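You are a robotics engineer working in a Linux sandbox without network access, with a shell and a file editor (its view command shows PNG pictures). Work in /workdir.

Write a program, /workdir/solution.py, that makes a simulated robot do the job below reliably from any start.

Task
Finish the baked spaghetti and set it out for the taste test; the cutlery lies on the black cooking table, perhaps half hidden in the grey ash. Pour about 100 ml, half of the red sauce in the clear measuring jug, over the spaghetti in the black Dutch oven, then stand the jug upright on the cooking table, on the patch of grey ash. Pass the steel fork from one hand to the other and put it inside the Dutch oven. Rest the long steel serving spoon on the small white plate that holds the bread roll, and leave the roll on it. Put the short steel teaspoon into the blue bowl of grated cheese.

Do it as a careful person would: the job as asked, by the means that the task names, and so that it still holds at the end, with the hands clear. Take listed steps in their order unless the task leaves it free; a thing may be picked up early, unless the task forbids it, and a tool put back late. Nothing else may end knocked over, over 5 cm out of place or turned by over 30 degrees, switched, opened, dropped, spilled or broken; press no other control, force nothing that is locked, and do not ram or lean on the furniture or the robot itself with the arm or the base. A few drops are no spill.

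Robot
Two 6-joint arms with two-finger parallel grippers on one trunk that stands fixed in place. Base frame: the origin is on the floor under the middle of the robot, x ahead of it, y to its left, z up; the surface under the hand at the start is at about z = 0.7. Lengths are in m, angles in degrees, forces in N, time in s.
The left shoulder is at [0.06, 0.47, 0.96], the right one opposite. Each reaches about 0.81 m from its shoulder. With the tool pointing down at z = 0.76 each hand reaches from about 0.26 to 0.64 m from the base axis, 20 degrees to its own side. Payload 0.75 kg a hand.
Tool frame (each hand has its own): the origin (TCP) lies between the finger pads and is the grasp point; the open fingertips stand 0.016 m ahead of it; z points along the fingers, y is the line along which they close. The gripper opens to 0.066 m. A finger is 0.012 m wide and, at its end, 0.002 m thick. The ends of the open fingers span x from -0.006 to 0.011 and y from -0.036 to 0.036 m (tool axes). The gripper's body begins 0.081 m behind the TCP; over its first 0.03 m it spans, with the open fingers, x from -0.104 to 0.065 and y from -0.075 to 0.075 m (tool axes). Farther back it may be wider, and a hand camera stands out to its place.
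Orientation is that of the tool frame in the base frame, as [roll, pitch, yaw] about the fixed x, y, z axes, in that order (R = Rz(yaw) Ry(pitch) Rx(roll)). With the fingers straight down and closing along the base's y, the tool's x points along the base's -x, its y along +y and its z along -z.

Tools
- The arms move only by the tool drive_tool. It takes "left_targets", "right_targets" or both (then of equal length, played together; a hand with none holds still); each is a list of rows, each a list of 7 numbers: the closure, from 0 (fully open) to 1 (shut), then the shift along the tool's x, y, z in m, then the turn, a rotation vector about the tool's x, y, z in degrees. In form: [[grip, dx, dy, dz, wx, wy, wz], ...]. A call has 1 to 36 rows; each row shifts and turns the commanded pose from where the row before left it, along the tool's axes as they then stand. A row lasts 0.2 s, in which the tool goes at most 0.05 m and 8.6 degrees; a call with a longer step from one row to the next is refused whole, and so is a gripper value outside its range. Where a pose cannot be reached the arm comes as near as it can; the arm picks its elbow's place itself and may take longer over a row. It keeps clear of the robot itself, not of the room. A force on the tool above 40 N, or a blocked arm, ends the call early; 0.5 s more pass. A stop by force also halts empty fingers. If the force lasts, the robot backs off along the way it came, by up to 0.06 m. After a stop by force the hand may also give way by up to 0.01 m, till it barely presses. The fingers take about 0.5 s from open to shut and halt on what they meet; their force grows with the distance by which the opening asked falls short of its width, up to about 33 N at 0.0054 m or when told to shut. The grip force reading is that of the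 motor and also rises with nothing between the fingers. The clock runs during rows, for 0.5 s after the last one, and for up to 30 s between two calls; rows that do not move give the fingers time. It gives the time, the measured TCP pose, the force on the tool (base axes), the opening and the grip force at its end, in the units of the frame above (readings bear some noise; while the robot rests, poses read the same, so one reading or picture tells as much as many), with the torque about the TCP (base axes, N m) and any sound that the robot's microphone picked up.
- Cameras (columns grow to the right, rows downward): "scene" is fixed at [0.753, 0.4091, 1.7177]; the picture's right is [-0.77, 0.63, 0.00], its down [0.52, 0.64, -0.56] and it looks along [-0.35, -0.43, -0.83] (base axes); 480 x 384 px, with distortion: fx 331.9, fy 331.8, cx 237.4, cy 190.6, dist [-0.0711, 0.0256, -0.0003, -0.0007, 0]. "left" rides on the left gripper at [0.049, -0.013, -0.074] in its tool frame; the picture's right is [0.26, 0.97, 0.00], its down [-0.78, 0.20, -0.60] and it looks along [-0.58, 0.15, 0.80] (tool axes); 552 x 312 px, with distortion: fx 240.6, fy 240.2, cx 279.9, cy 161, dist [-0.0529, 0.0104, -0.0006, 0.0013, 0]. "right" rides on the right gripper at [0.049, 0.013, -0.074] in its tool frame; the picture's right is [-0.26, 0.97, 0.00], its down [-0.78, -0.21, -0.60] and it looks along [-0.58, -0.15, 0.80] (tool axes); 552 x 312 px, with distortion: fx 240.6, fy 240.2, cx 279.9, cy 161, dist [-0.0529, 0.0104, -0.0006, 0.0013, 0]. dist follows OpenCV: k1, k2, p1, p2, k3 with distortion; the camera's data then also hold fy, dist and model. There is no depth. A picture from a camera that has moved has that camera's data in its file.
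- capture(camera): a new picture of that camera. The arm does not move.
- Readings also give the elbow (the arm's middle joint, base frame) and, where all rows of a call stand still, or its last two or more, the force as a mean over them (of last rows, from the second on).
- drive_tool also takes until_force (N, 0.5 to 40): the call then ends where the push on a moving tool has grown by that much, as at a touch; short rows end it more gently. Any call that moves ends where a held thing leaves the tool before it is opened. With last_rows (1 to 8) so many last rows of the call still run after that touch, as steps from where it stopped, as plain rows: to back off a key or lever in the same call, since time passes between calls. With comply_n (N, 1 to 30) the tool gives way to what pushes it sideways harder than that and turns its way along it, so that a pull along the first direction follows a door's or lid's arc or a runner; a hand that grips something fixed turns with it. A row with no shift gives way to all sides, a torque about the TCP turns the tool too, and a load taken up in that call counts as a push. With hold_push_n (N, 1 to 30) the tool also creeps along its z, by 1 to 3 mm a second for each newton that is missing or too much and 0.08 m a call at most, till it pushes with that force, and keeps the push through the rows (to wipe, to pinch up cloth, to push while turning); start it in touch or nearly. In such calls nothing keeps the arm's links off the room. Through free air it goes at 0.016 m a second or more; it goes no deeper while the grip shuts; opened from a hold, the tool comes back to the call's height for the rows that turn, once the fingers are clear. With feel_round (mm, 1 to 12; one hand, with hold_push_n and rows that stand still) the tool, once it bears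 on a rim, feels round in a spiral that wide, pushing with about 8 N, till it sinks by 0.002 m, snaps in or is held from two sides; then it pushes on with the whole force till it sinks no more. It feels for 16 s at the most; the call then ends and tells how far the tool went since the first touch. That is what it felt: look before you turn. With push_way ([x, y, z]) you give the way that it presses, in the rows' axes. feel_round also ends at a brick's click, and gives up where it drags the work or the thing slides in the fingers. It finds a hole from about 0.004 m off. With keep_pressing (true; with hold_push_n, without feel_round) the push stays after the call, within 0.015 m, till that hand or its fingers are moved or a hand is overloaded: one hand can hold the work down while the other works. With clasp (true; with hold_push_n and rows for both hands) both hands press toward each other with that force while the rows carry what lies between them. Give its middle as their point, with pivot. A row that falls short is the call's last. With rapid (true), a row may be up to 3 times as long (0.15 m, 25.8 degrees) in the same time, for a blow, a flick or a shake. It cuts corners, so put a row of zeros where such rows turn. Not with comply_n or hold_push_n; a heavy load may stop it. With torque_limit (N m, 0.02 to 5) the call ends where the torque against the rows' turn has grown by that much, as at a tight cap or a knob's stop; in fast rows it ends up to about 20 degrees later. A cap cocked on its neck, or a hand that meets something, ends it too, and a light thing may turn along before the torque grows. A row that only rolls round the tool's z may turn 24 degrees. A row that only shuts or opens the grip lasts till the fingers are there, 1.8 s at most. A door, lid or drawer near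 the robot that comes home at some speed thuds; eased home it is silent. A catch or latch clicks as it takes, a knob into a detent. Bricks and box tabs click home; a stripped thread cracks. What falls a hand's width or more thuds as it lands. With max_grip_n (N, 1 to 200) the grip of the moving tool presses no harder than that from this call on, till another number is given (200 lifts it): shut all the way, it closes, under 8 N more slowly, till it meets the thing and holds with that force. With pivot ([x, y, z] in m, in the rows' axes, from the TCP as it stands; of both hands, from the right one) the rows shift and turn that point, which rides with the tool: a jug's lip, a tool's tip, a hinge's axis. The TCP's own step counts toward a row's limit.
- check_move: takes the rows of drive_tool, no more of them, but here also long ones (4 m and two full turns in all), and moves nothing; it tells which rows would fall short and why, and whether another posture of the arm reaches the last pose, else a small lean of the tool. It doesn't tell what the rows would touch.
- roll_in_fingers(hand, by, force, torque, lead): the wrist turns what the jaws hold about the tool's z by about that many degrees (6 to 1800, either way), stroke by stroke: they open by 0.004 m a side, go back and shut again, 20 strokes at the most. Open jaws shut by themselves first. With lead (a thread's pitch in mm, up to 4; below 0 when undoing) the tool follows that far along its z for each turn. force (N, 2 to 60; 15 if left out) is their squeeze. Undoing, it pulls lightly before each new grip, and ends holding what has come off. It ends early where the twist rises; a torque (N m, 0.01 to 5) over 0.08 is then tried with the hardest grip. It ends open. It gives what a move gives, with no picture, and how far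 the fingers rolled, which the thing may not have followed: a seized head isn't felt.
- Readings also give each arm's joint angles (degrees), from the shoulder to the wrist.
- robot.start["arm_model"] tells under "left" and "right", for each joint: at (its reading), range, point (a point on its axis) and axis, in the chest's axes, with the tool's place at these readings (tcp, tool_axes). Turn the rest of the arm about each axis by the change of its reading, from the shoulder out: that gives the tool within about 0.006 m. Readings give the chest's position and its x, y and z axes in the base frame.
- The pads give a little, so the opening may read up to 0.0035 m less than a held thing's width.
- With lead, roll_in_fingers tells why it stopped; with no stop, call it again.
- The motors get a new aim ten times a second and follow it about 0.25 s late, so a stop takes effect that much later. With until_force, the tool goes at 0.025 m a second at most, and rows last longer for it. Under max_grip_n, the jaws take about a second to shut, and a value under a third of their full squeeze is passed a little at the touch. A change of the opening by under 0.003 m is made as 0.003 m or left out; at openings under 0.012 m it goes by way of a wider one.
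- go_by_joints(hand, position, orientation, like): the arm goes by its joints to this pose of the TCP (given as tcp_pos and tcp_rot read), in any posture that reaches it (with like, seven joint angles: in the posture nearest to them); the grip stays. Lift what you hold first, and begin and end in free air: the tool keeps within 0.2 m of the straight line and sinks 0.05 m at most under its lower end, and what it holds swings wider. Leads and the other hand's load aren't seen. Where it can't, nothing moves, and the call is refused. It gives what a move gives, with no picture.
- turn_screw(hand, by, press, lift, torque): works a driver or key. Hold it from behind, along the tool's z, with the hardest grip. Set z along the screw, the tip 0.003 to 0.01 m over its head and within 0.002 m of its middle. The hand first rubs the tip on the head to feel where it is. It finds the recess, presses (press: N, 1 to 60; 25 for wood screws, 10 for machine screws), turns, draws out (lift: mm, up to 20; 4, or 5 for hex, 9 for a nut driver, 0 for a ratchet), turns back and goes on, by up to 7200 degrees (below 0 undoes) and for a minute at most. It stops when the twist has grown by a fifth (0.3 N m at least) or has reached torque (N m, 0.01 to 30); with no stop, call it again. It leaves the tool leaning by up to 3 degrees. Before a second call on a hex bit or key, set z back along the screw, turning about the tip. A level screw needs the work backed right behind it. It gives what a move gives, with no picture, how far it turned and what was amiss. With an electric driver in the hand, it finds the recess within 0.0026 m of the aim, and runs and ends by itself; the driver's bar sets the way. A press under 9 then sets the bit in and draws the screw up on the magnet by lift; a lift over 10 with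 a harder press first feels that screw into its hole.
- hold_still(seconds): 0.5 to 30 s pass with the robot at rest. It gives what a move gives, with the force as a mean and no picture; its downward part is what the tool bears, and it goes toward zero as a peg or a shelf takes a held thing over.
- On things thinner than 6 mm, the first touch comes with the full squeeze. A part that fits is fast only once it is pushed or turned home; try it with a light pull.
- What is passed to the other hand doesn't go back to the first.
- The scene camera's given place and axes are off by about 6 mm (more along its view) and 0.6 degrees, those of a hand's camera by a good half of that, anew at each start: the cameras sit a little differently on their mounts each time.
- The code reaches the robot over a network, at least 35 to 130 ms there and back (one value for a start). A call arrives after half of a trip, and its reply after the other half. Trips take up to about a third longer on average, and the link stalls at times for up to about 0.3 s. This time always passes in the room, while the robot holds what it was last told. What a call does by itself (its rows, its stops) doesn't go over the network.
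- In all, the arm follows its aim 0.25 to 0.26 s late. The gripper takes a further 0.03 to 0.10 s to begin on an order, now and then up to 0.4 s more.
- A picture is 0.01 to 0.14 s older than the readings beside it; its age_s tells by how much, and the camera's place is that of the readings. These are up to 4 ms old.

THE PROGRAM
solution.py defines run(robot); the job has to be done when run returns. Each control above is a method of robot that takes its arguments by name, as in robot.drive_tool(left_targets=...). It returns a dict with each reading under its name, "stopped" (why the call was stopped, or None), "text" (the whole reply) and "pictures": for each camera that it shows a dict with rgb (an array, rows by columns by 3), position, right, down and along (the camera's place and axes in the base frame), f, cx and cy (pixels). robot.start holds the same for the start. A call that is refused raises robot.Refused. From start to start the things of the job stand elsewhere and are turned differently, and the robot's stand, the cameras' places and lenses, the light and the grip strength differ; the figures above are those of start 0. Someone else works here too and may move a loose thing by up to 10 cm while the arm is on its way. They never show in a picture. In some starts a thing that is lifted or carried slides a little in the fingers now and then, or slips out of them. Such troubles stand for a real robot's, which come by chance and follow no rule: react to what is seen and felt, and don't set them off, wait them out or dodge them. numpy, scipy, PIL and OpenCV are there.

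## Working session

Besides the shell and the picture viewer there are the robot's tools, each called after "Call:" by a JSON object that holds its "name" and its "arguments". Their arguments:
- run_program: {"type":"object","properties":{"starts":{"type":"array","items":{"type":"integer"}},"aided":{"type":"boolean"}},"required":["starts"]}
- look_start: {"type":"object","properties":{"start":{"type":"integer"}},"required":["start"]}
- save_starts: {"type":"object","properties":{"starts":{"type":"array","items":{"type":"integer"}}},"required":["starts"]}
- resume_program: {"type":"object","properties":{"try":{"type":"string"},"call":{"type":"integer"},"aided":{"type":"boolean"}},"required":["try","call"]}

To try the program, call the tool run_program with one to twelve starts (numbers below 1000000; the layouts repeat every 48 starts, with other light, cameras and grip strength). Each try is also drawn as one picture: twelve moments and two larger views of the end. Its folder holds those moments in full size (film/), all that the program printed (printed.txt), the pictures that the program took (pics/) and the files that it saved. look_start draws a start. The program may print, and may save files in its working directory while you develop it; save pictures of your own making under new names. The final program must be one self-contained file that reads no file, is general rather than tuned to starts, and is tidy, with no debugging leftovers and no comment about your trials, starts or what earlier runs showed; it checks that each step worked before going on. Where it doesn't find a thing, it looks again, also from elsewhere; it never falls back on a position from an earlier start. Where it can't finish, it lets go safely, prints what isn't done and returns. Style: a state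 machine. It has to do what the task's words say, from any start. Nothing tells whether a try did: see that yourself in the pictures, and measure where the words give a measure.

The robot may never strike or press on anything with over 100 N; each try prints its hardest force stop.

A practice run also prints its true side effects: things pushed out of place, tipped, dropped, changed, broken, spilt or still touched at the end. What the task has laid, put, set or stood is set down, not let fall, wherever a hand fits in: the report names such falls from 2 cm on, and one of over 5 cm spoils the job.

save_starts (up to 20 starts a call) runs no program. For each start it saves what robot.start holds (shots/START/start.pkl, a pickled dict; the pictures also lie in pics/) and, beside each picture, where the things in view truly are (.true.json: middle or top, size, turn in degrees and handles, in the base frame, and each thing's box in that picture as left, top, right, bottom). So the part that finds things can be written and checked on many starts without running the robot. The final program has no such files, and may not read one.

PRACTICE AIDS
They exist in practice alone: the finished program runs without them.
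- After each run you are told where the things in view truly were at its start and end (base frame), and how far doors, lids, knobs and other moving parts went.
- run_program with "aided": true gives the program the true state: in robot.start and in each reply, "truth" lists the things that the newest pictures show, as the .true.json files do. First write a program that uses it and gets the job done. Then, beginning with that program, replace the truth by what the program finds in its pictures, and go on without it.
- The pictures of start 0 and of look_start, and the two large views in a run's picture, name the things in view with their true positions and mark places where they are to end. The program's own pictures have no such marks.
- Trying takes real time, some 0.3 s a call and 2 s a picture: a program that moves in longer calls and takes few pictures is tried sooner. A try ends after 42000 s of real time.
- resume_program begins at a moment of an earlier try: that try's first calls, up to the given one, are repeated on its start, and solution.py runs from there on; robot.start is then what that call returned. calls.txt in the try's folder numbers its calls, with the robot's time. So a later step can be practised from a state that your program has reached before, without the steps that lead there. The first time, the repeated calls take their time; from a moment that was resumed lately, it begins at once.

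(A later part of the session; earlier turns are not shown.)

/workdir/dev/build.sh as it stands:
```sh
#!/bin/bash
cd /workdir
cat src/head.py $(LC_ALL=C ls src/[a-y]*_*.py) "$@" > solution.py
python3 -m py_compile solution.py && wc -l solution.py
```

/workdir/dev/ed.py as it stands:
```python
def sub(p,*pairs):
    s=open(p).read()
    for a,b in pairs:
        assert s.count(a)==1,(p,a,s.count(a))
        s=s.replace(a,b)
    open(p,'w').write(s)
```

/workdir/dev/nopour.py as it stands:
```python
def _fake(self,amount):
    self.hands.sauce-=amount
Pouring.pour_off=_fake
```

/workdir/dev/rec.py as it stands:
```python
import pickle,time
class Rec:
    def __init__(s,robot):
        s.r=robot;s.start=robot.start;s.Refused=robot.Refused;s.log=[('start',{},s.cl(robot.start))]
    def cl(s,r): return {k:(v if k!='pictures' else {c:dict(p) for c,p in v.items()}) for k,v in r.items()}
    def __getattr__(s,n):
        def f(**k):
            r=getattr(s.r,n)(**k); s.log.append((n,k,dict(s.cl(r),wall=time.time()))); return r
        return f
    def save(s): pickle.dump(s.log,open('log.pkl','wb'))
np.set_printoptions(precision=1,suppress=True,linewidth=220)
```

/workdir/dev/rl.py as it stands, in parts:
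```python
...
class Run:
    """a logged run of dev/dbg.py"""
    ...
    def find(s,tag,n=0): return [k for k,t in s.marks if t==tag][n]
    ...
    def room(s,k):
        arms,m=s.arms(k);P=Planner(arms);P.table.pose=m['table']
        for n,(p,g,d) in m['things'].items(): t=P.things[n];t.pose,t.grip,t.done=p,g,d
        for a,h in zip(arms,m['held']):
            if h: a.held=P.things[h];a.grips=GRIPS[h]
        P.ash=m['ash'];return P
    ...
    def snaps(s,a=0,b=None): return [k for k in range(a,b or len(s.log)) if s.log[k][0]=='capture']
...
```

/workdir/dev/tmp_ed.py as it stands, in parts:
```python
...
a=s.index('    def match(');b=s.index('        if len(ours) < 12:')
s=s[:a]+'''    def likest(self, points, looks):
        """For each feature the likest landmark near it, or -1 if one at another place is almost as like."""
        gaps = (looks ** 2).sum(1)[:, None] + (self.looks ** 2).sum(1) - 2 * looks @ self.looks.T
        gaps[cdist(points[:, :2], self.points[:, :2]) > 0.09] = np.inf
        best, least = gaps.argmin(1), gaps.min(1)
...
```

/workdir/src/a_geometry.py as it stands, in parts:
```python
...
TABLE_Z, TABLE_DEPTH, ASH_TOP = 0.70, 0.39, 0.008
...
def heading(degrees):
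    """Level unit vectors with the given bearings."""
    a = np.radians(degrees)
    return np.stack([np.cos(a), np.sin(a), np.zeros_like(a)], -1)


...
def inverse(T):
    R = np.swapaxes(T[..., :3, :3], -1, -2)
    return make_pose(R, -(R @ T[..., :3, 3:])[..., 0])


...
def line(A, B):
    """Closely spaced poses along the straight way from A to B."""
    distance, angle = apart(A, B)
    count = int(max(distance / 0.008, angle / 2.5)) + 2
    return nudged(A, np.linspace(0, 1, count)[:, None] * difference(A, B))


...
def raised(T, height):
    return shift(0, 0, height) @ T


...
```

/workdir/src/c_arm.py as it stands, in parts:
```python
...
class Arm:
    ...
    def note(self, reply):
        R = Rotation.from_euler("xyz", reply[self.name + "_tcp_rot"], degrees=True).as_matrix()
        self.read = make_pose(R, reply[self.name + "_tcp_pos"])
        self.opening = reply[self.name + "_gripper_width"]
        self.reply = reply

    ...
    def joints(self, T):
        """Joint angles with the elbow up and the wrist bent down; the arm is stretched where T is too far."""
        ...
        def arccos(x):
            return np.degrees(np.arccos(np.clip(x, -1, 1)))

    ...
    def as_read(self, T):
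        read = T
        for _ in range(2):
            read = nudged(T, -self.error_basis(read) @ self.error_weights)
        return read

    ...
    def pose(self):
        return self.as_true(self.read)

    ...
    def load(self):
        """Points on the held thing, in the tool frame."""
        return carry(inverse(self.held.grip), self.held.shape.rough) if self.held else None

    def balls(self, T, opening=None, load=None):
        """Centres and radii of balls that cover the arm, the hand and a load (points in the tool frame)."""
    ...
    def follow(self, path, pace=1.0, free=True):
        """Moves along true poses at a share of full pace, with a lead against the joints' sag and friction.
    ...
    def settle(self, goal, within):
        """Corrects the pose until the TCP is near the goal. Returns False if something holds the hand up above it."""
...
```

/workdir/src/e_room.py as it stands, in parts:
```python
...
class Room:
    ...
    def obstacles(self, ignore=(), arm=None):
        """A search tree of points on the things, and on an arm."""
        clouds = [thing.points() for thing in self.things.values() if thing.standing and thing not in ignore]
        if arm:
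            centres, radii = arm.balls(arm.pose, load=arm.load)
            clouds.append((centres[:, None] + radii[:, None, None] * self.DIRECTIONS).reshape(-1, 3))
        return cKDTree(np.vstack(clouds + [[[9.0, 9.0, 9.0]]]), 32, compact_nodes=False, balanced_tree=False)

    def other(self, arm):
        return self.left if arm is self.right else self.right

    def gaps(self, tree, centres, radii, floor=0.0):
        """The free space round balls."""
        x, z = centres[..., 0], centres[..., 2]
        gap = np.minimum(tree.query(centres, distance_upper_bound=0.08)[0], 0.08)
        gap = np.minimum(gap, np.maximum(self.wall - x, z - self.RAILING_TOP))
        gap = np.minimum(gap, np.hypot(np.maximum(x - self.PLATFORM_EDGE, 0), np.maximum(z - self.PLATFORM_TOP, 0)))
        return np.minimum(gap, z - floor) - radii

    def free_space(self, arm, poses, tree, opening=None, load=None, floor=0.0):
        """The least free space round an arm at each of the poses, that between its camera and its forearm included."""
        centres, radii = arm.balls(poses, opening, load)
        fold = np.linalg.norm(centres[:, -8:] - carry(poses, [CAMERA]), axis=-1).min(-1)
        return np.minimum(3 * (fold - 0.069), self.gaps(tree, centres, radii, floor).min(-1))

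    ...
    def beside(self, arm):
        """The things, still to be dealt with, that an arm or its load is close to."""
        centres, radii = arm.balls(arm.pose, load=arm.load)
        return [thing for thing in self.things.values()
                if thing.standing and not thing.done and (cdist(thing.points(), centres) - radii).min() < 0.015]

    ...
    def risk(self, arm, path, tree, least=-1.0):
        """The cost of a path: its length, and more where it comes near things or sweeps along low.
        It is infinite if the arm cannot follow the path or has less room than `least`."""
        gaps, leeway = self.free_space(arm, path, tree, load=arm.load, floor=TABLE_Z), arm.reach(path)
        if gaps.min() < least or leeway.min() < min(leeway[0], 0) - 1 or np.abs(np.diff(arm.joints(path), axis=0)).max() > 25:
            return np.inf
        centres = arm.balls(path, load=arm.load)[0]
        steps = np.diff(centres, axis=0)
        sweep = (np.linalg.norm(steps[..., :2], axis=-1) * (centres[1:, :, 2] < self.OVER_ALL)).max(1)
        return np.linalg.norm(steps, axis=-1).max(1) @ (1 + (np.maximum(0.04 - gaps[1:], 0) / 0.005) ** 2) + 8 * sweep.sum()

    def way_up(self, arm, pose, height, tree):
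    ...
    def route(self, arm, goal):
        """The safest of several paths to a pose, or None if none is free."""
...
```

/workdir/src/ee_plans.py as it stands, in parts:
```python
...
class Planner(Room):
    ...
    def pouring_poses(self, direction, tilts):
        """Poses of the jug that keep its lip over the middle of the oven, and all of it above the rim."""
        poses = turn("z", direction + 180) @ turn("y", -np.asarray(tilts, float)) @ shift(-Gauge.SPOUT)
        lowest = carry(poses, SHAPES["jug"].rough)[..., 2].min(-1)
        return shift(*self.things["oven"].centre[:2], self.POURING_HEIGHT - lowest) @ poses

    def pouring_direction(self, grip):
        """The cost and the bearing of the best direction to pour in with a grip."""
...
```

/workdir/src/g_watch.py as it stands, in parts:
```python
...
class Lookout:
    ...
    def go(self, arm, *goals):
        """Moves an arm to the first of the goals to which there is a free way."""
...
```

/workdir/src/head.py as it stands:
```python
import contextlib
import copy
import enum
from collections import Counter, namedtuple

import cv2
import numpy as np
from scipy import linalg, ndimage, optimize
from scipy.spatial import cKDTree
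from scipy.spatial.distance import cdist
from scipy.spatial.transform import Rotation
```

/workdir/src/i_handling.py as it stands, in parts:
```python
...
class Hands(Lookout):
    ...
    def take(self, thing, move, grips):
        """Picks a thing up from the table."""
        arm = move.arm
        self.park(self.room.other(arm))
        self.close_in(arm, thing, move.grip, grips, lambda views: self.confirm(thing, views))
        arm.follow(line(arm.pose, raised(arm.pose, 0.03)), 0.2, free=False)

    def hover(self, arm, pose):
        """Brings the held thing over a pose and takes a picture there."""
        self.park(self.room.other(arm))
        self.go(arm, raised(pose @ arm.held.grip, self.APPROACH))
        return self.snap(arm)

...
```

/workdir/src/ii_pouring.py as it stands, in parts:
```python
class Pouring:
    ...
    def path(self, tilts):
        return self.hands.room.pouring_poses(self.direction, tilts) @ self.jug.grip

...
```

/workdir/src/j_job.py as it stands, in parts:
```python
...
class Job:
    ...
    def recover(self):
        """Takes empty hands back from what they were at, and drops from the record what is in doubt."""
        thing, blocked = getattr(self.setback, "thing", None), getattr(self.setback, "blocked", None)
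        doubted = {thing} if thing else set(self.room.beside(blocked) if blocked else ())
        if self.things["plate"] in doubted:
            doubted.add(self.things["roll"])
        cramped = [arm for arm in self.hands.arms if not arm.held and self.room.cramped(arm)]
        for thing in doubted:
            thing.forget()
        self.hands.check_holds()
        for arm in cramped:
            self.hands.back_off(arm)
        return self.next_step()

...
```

View /workdir/dev/v.png

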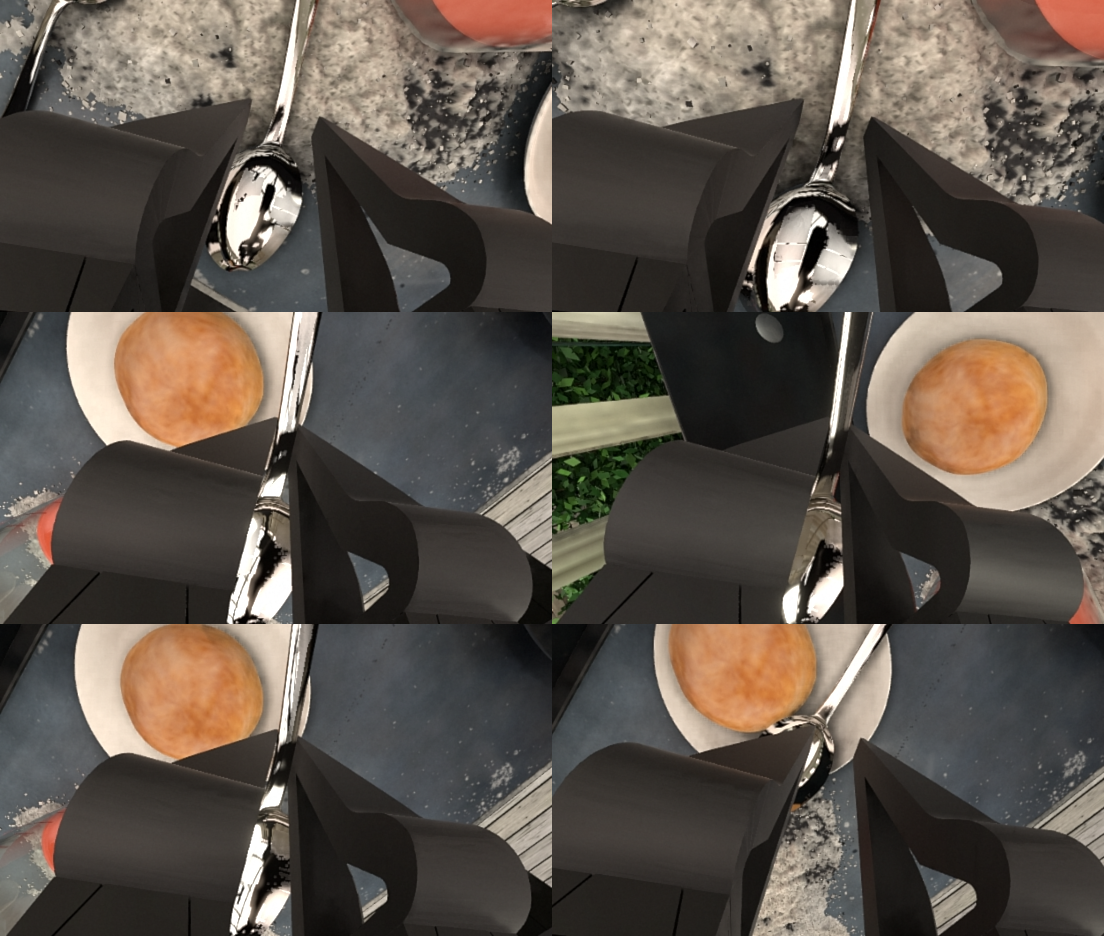

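```bash
cd /workdir; export OMP_NUM_THREADS=1 OPENBLAS_NUM_THREADS=1; cp -r src src_old7; python3 - <<'E'
import sys;sys.path.insert(0,'dev')
from ed import sub
sub('src/e_room.py',('''        """The cost of a path: its length, and more where it comes near things or sweeps along low.
        It is infinite if the arm cannot follow the path or has less room than `least`."""
''','''        """The cost of a path: its length, and more where it comes near things or sweeps along low. The jug, which is
        the one tall thing that is light, is carried low instead. The cost is infinite if the arm cannot follow
        the path or has less room than `least`."""
'''),('''        steps = np.diff(centres, axis=0)
        sweep = (np.linalg.norm(steps[..., :2], axis=-1) * (centres[1:, :, 2] < self.OVER_ALL)).max(1)
        return np.linalg.norm(steps, axis=-1).max(1) @ (1 + (np.maximum(0.04 - gaps[1:], 0) / 0.005) ** 2) + 8 * sweep.sum()
''','''        steps, heights = np.diff(centres, axis=0), centres[1:, :, 2]
        lengths = np.linalg.norm(steps, axis=-1).max(1)
        cost = lengths @ (1 + (np.maximum(0.04 - gaps[1:], 0) / 0.005) ** 2)
        if arm.held is self.things["jug"]:
            return cost + lengths @ (heights.min(1) - TABLE_Z) / 0.015
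        return cost + 8 * (np.linalg.norm(steps[..., :2], axis=-1) * (heights < self.OVER_ALL)).max(1).sum()
'''))
sub('src/i_handling.py',('''        self.go(arm, raised(pose @ arm.held.grip, self.APPROACH))
''','''        self.go(arm, raised(pose @ arm.held.grip, 0.045 if arm.held.name == "jug" else self.APPROACH))
'''))
sub('src/j_job.py',('''set(self.room.beside(blocked) if blocked else ())''','''set(self.room.beside(blocked) if blocked and not blocked.held else ())'''))
sub('src/e_room.py',('''        """The things, still to be dealt with, that an arm or its load is close to."""
        centres, radii = arm.balls(arm.pose, load=arm.load)
''','''        """The things, still to be dealt with, that an arm is close to."""
        centres, radii = arm.balls(arm.pose)
'''))
E
cat > dev/t74.py <<'E'
# routes of the jug: highest foot level, least gap
from rl import *
for run in sys.argv[1:]:
    R=Run(run);o=''
    for k,t in R.marks:
        if t!='>put': continue
        P=R.room(k);arm=[a for a in P.arms if a.held][0]
        if arm.held.name!='jug': continue
        nxt=[j for j,t in R.marks if j>k and t in('>let_go','>recover')][0]
        if R.log[nxt][2]['tag']!='>let_go': continue
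        p,g,_=R.log[nxt][2]['things']['jug'];path=P.route(arm,raised(p@g,.045))
        if path is None: o+=' NONE';continue
        foot=(path@inverse(g))[:,2,3]-TABLE_Z
        tree=P.obstacles(arm=P.other(arm));gap=P.free_space(arm,path,tree,load=arm.load);tilt=np.degrees(np.arccos((path@inverse(g))[:,2,2])).max()
        o+=f' | {arm.name[0]} top{foot.max()*1e3:.0f} gap{gap[0]*1e3:.0f},{gap.min()*1e3:.0f},{gap[-1]*1e3:.0f} t{tilt:.0f} L{np.linalg.norm(np.diff(path[:,:3,3],axis=0),axis=1).sum()*100:.0f}'
    print(run[2:].replace('start',''),o)
E
cd dev; python3 t74.py $(cd ../runs; ls -d 028* 027*)
```

```text
7_53  | r top203 gap39,31,42 t1 L38 | l top70 gap42,41,41 t6 L34
7_55  | r top223 gap40,40,40 t1 L38 | l top58 gap24,24,34 t7 L31
7_57  | r top223 gap42,42,42 t0 L38 | l top45 gap42,42,42 tnan L4 | l top75 gap34,34,42 t3 L28
7_63  | l top45 gap10,10,28 t1 L4 | r top202 gap41,31,42 t1 L32 | l top65 gap34,34,42 tnan L34
7_64  | r top199 gap40,40,42 t1 L30 | l top70 gap42,32,32 t1 L35
7_65  | l top45 gap16,16,29 t1 L3 | r top198 gap42,23,41 tnan L30 | l top45 gap33,26,39 t0 L23
7_67  | l top61 gap41,41,42 tnan L11 | r top231 gap40,38,42 t1 L31 | l top65 gap42,34,34 tnan L37
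7_72  | r top217 gap41,41,42 t0 L40 | l top57 gap42,36,36 t7 L27
7_73  | r top213 gap42,31,42 t0 L33 | l top59 gap42,28,28 t6 L25
7_81  | l top45 gap42,42,42 tnan L4 | r top217 gap40,40,42 tnan L40 | l top65 gap42,28,28 t3 L40
7_83  | r top203 gap41,20,42 t0 L34 | l top58 gap42,37,40 t2 L38
7_89  | l top45 gap42,42,42 t2 L5 | r top218 gap42,35,42 tnan L36 | l top70 gap42,33,33 tnan L42
8_116  | r top198 gap40,33,34 t0 L33 | l top64 gap37,34,34 tnan L39
8_117  | r top197 gap39,39,42 tnan L35 | l top67 gap42,25,25 tnan L30
8_118  | r top208 gap42,31,42 t1 L34 | l top60 gap40,40,42 t2 L39
8_123  | r top215 gap41,22,42 t0 L33 | l top57 gap42,29,35 tnan L39
8_124  | r top203 gap41,30,38 tnan L39 | l top292 gap42,37,37 t5 L40
8_126  | r top196 gap38,38,42 tnan L26 | l top68 gap42,30,30 t1 L35
8_127  | l top45 gap42,42,42 tnan L7 | r top217 gap40,29,42 t0 L29 | l top65 gap42,33,33 tnan L38
8_128  | r top198 gap40,25,40 t1 L25 | l top60 gap37,19,19 tnan L30
8_130  | r top226 gap40,36,36 t1 L37
8_133  | r top195 gap41,38,42 t0 L36 | l top65 gap42,20,20 tnan L34
8_134  | r top195 gap41,33,34 tnan L35 | l top57 gap33,18,18 t8 L30
8_135  | r top212 gap38,26,40 t0 L35 | l top58 gap19,19,21 t2 L32/workdir/dev/t74.py:14: RuntimeWarning: invalid value encountered in arccos
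  tree=P.obstacles(arm=P.other(arm));gap=P.free_space(arm,path,tree,load=arm.load);tilt=np.degrees(np.arccos((path@inverse(g))[:,2,2])).max()
```

```bash
cd /workdir/dev; export OMP_NUM_THREADS=1 OPENBLAS_NUM_THREADS=1; cat > t75.py <<'E'
from rl import *
D={}
for run in sys.argv[1:]:
    R=Run(run)
    for k,t in R.marks:
        if t!='>put': continue
        arms,m=R.arms(k);i=[j for j,h in enumerate(m['held']) if h][0];arm=arms[i]
        if m['held'][i]!='jug': continue
        nxt=[j for j,t in R.marks if j>k and t in('>let_go','>recover')][0]
        if R.log[nxt][2]['tag']!='>let_go': continue
        p,g,_=R.log[nxt][2]['things']['jug'];z0=(arm.pose@inverse(g))[2,3]-TABLE_Z
        c=R.snaps(k)[0];rd=[r for n,a,r in R.log[:c] if 'left_tcp_pos' in r][-1];arm.note(rd)
        D.setdefault(arm.name,[]).append(np.r_[z0,(arm.pose-raised(p@g,.075))[:3,3]]*1e3)
for k,v in D.items(): print(k,np.percentile(v,[0,10,50,90,100],axis=0).T)
E
python3 t75.py $(cd ../runs; ls -d 028* 027*)
```

```text
right [[181.7 182.5 184.7 187.3 188.2]
 [ -4.   -3.1  -0.4   1.1   1.5]
 [ -2.4  -1.2  -0.2   1.5   1.8]
 [ -5.4  -3.7  -1.7   0.4   1.5]]
left [[  4.9   5.9  13.5  20.2 291.9]
 [ -4.3  -1.5   0.    1.3   5.2]
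 [ -2.1  -0.6   0.9   3.2   3.8]
 [-26.8  -7.4  -2.8  -1.1   0.5]]
```

```bash
cd /workdir/dev; export OMP_NUM_THREADS=1 OPENBLAS_NUM_THREADS=1; cat > t76.py <<'E'
from rl import *
D={}
for run in sys.argv[1:]:
    R=Run(run)
    for k,t in R.marks:
        if t!='<grasp' or R.log[k+2][2].get('tag')!='<take': continue
        arms,m=R.arms(k);i=[j for j,h in enumerate(m['held']) if h][0];arm=arms[i]
        want=arm.joints(arm.as_read(raised(arm.pose,.03)));z0=arm.pose[2,3];q0=arm.joints(arm.read)
        arm.note(R.log[k+1][2]);miss=arm.joints(arm.read)-want
        lag0=m['lag'][i];nx=[j for j,t in R.marks if j>k and t=='>let_go']
        lag1=R.log[nx[0]][2]['lag'][i] if nx else lag0
        D.setdefault((m['held'][i]=='jug',arm.name),[]).append(np.r_[(arm.pose[2,3]-z0)*1e3,miss,(lag1-lag0)[:,0],(lag1-lag0)[:,1]])
np.set_printoptions(precision=2,suppress=True,linewidth=200)
for k,v in D.items(): print(k,len(v));print(np.percentile(v,[10,50,90],axis=0))
E
python3 t76.py $(cd ../runs; ls -d 028* 027*)
```

```text
(False, 'left') 91
[[17.14 -0.08 -0.03 -0.29 -0.56 -0.3  -0.37 -0.08 -0.41 -0.2  -0.16 -0.11 -0.25 -0.07 -0.32 -0.23 -0.17 -0.12 -0.14]
 [24.92  0.01  0.79 -0.   -0.05 -0.05 -0.02  0.01  0.05  0.05  0.    0.03  0.01 -0.01 -0.09 -0.    0.04  0.05 -0.  ]
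 [29.42  0.1   1.53  0.27  0.24  0.29  0.52  0.12  0.3   0.27  0.27  0.18  0.24  0.07  0.08  0.2   0.28  0.18  0.23]]
(True, 'right') 24
[[ 5.54 -0.08  0.68 -0.59 -0.17 -0.44 -0.31 -0.16  0.07 -0.12 -0.29 -0.21 -0.1  -0.11 -0.22 -0.24 -0.04 -0.18 -0.2 ]
 [11.51 -0.02  2.1   0.3   0.08 -0.18 -0.02  0.03  0.89  0.13 -0.14 -0.06  0.02 -0.02  0.53  0.04  0.14  0.05 -0.04]
 [22.13  0.11  2.53  0.78  0.24  0.54  0.13  0.2   1.27  0.4   0.13  0.08  0.16  0.06  0.81  0.29  0.54  0.24  0.19]]
(True, 'left') 31
[[ 8.38 -0.07  0.82 -0.4  -0.23 -0.3  -0.12 -0.03 -0.   -0.4  -0.2  -0.08 -0.1  -0.06 -0.27 -0.18 -0.03 -0.07 -0.18]
 [14.37  0.01  1.72  0.13 -0.04  0.06  0.04  0.01  0.22 -0.05  0.02  0.07  0.01 -0.01 -0.13  0.02  0.03  0.05 -0.05]
 [20.3   0.15  2.28  0.5   0.1   0.39  0.25  0.05  0.56  0.22  0.16  0.24  0.16  0.02  0.24  0.28  0.16  0.16  0.08]]
(False, 'right') 2
[[16.93 -0.02  0.32  0.16 -0.22  0.17 -0.19  0.01  0.05 -0.02 -0.29  0.08 -0.06 -0.11  0.03 -0.07  0.03  0.08 -0.05]
 [20.6  -0.01  0.68  0.28 -0.04  0.19 -0.1   0.02  0.17  0.   -0.23  0.17  0.02 -0.06  0.19 -0.02  0.15  0.17  0.03]
 [24.28 -0.01  1.03  0.4   0.14  0.22  0.    0.04  0.29  0.03 -0.18  0.26  0.11 -0.02  0.35  0.02  0.27  0.26  0.11]]
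```

```bash
cd /workdir; export OMP_NUM_THREADS=1 OPENBLAS_NUM_THREADS=1; python3 - <<'E'
import sys;sys.path.insert(0,'dev')
from ed import sub
sub('src/i_handling.py',('''        arm.follow(line(arm.pose, raised(arm.pose, 0.03)), 0.2, free=False)
''','''        lifted = raised(arm.pose, 0.04)
        arm.follow(line(arm.pose, lifted), 0.2)
        arm.settle(lifted, 0.01)
'''))
E
cat > dev/t77.py <<'E'
from rl import *
o=''
for run in sys.argv[1:]:
    R=Run(run);k=R.find('>pour');P=R.room(k);arm=P.right;g=arm.held.grip
    arm.read=raised(arm.read,.025)
    d=P.pouring_direction(g)[1];path=P.route(arm,P.pouring_poses(d,[0])[0]@g)
    foot=(path@inverse(g))[:,2,3]-TABLE_Z
    tree=P.obstacles(arm=P.other(arm));gap=P.free_space(arm,path,tree,load=arm.load);tilt=np.degrees(np.arccos(np.minimum((path@inverse(g))[:,2,2],1))).max()
    o+=f' | top{foot.max()*1e3:.0f} gap{gap[0]*1e3:.0f},{gap.min()*1e3:.0f} t{tilt:.0f} L{np.linalg.norm(np.diff(path[:,:3,3],axis=0),axis=1).sum()*100:.0f}'
print(o)
E
cd dev; python3 t77.py $(cd ../runs; ls -d 028* 027*); cat t30.py | head -50
```

```text
 | top201 gap24,24 t2 L38 | top222 gap37,37 t1 L38 | top219 gap42,41 t3 L39 | top192 gap35,23 t1 L34 | top196 gap42,39 t1 L31 | top210 gap42,41 t2 L35 | top217 gap42,22 t1 L27 | top216 gap25,25 t2 L39 | top209 gap29,28 t3 L35 | top214 gap42,41 t2 L41 | top204 gap30,22 t1 L35 | top210 gap42,34 t3 L39 | top186 gap25,25 t2 L34 | top226 gap24,24 t3 L35 | top203 gap35,24 t2 L36 | top225 gap42,37 t2 L37 | top203 gap42,27 t1 L39 | top214 gap42,29 t2 L29 | top217 gap42,29 t1 L28 | top214 gap36,36 t2 L30 | top224 gap29,29 t3 L38 | top198 gap31,31 t1 L36 | top196 gap26,26 t1 L36 | top226 gap42,41 t3 L40
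from lib import *
import json
def world(n):
    st=pickle.load(open(f'shots/{n}/start.pkl','rb'));T={}
    for f in sorted(glob.glob(f'shots/{n}/pics/*.true.json')):
        j=json.load(open(f));j=j if isinstance(j,list) else next(v for v in j.values() if isinstance(v,list))
        for t in j: T.setdefault(t['name'],t)
    rb=FakeRobot(st);arms=[Arm(rb,k) for k in('left','right')]
    for a in arms: a.read=shift(.28,a.shoulder[1],1.12)@turn('y',180)
    P=Planner(arms)
    if 'cooking table coal spot' in T: sp=np.array(T['cooking table coal spot']['top'])
    else: sp=np.array(T['bread plate']['centre'])+[-.08,.18,0]
    P.table.pose=lying(sp[0]-.2,sp[1]+.23,0)
    NM={'oven':'dutch oven','plate':'bread plate','roll':'bread plate','bowl':'parmesan bowl'}
    for k in P.things:
        t=T.get(NM.get(k,k))
        if k=='jug':
            j=T['measuring jug'];c=np.array(j['centre']);h=unit((np.array(j['handles'][0])-c)*[1,1,0]);ax=c-.015*h;P.things[k].pose=lying(ax[0],ax[1],bearing(h))
        elif t: P.things[k].pose=lying(t['centre'][0],t['centre'][1],t['yaw'] if k in CUTLERY else 0)
        elif k=='plate' or k=='roll': P.things[k].pose=lying(sp[0]+.08,sp[1]-.18,0)
        else: print(n,'no',k);P.things[k].done=True
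    g=level_grid(sp[:2]-.15,sp[:2]+.15,.015,.7).reshape(-1,3);d=np.linalg.norm(g[:,:2]-sp[:2]-[-.01,.02],axis=1);cov=np.clip(.5+(.105-d)/.09,0,1)
    g,cov=g[cov>.5],cov[cov>.5];P.ash=(g,(1-cov)/.035+(np.linalg.norm(g-cov@g/cov.sum(),axis=1)/.04)**2);P.spot=sp;return P,g,cov
def plan(n):
    t0=time.time();P,spots,cov=world(n);L,R=P.arms;J=P.things['jug'];s=f'{n:2d}'
    def stop(th,takers,tag):
        nonlocal s
        goals,costs=P.stopovers(th,takers);m=P.best_move(th,P.arms,GRIPS[th.name],goals,costs)
        if m is None: s+=f' {tag}:NONE';return False
        s+=f' {tag}:{m.arm.name[0]}{m.cost:.0f}';th.pose=m.goal;th.grip=None;m.arm.held=None;return True
    def room():
        nonlocal s
        for it in range(5):
            places,aside=P.ash_plan(P.ash)
            if not aside: s+=f' [{places[1].min():.0f}]';return places
            th,m=aside;s+=f' as-{th.name[:3]}:{m.arm.name[0]}{m.cost:.0f}';th.pose=m.goal
        s+=' LOOP';return places
    places=room()
    G=P.pouring_grips();m=P.best_pick(J,{R:G})
    if m is None: stop(J,{R:G},'prejug');m=P.best_pick(J,{R:G})
    if m is None: return s+' NOPOUR'
    s+=f" pour{m.cost:.0f}";J.grip=m.grip;R.held=J;R.grips=G;t1=time.time()
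    if not stop(J,{L:GRIPS['jug']},'mid'): return s
    m=P.best_move(J,[L],GRIPS['jug'],*places,P.loose_pieces())
    if m is None: s+=' REPLAN';places=room();m=P.best_move(J,[L],GRIPS['jug'],*places,P.loose_pieces())
    if m is None: return s+' NOASH'
    J.pose=m.goal;s+=f" ash{m.cost:.0f} d{np.linalg.norm((J.centre-P.spot)[:2])*1e3:.0f}"
    F=P.things['fork']
    if not F.done:
        m=P.best_pick(F,P.takers(F))
```

```bash
cd /workdir; python3 - <<'E'
import json,glob
for f in sorted(glob.glob('shots/22/pics/*scene.true.json')):
    j=json.load(open(f));j=j if isinstance(j,list) else next(v for v in j.values() if isinstance(v,list))
    for t in j:
        if 'coal' in t['name'] or 'plate' in t['name'] or 'bowl' in t['name'] or 'jug' in t['name']: print(t)
E
cd dev; export OMP_NUM_THREADS=1; python3 - <<'E'
from rl import *
import os
o=[]
for run in sorted(os.listdir('../runs')):
    if run[:3] not in('027','028'): continue
    R=Run(run);T={}
    for n,a,r in R.log:
        for t in (r.get('truth') or []): T[t['name']]=t
    j=T['measuring jug'];s=np.array(T['cooking table coal spot']['top']) if 'cooking table coal spot' in T else None
    c=np.array(j['centre']);ax=c-.015*heading(j['yaw'])
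    o.append(f"{run[9:]}:{np.round((c-s)[:2]*1e3).astype(int)}/{np.round((ax-s)[:2]*1e3).astype(int)}")
print(' '.join(o))
E
```

```text
{'name': 'measuring jug', 'centre': [0.328, 0.005, 0.772], 'size': [0.173, 0.12, 0.145], 'yaw': -165.0, 'tilt': 0, 'foot_top_z': [0.7, 0.845], 'handles': [[0.25, -0.015, 0.78]], 'box': [224, 173, 260, 226]}
{'name': 'cooking table coal spot', 'top': [0.45, 0.18, 0.7], 'size': [0.4, 0.34], 'yaw': -90.0}
{'name': 'bread plate', 'centre': [0.53, 0.0, 0.71], 'size': [0.16, 0.158, 0.02], 'yaw': -90.0, 'tilt': 0, 'foot_top_z': [0.7, 0.72], 'box': [175, 222, 223, 264]}
{'name': 'parmesan bowl', 'centre': [0.561, 0.362, 0.728], 'size': [0.108, 0.105, 0.056], 'yaw': 82.0, 'tilt': 0, 'foot_top_z': [0.7, 0.756], 'box': [255, 308, 294, 348]}
53:[23 41]/[ 8 40] 55:[3 5]/[-12   5] 57:[49 48]/[35 54] 63:[-80  33]/[-67  25] 64:[14 74]/[16 59] 65:[-22  -8]/[-37  -6] 67:[52 20]/[37 20] 72:[23 21]/[12 31] 73:[28 20]/[15 27] 81:[19 88]/[18 73] 83:[12 50]/[12 35] 89:[36 40]/[21 39] 116:[ 7 47]/[ 7 32] 117:[21 11]/[ 8 19] 118:[30 60]/[41 50] 123:[ 64 -17]/[ 57 -30] 124:[-33  36]/[-18  36] 126:[27 35]/[12 34] 127:[23 12]/[11 21] 128:[23 24]/[10 32] 130:[-171 -194]/[-174 -179] 133:[12 25]/[25 17] 134:[20 17]/[ 7 25] 135:[-33   4]/[-18   4]
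```

View /workdir/runs/028_start118/film.png

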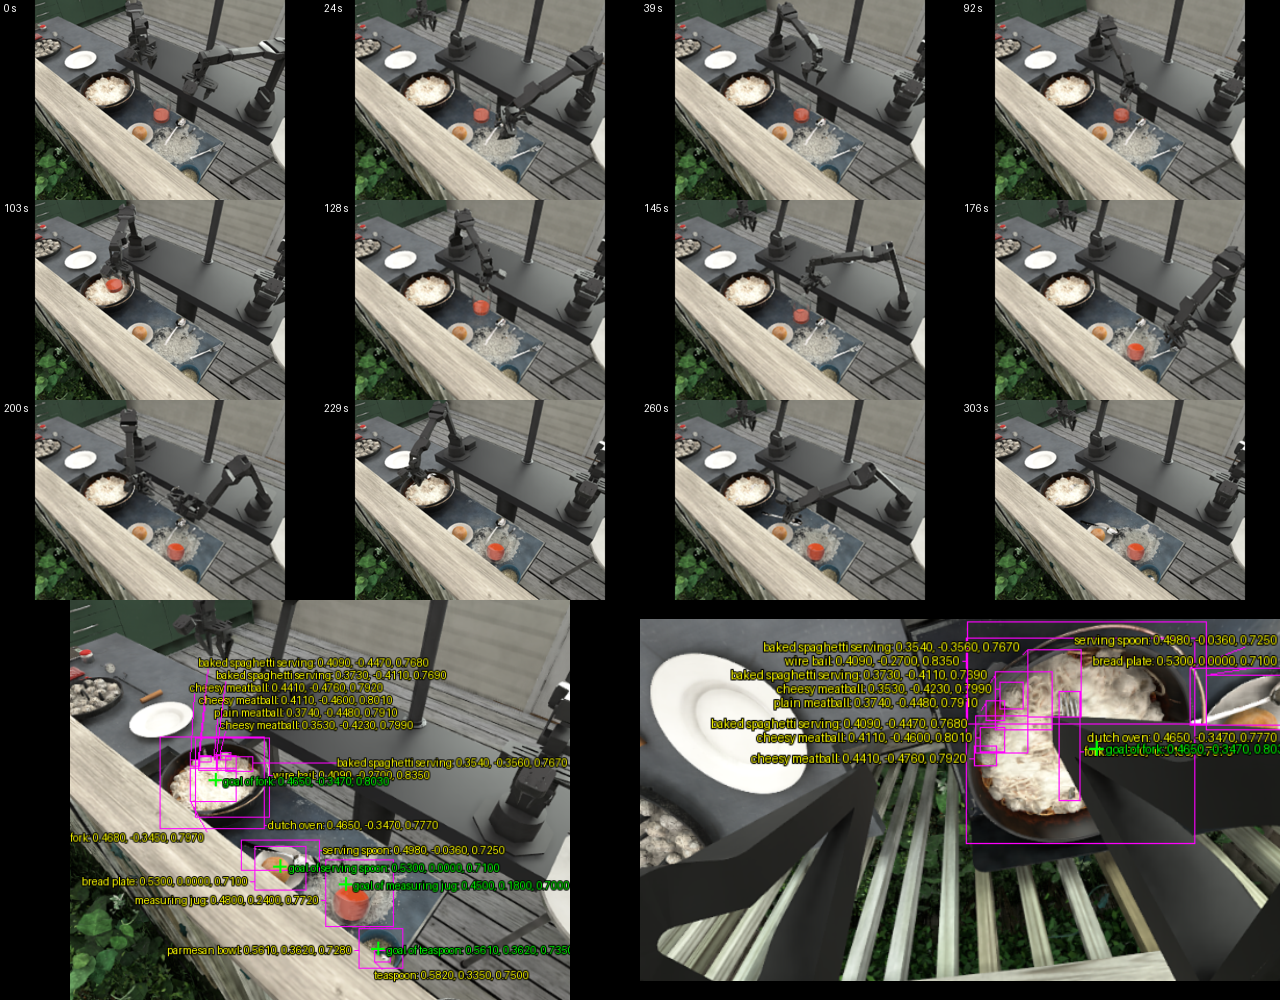

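```bash
cd /workdir; dev/build.sh dev/rec.py dev/nopour.py dev/dbg.py
```

```text
2357 solution.py
```

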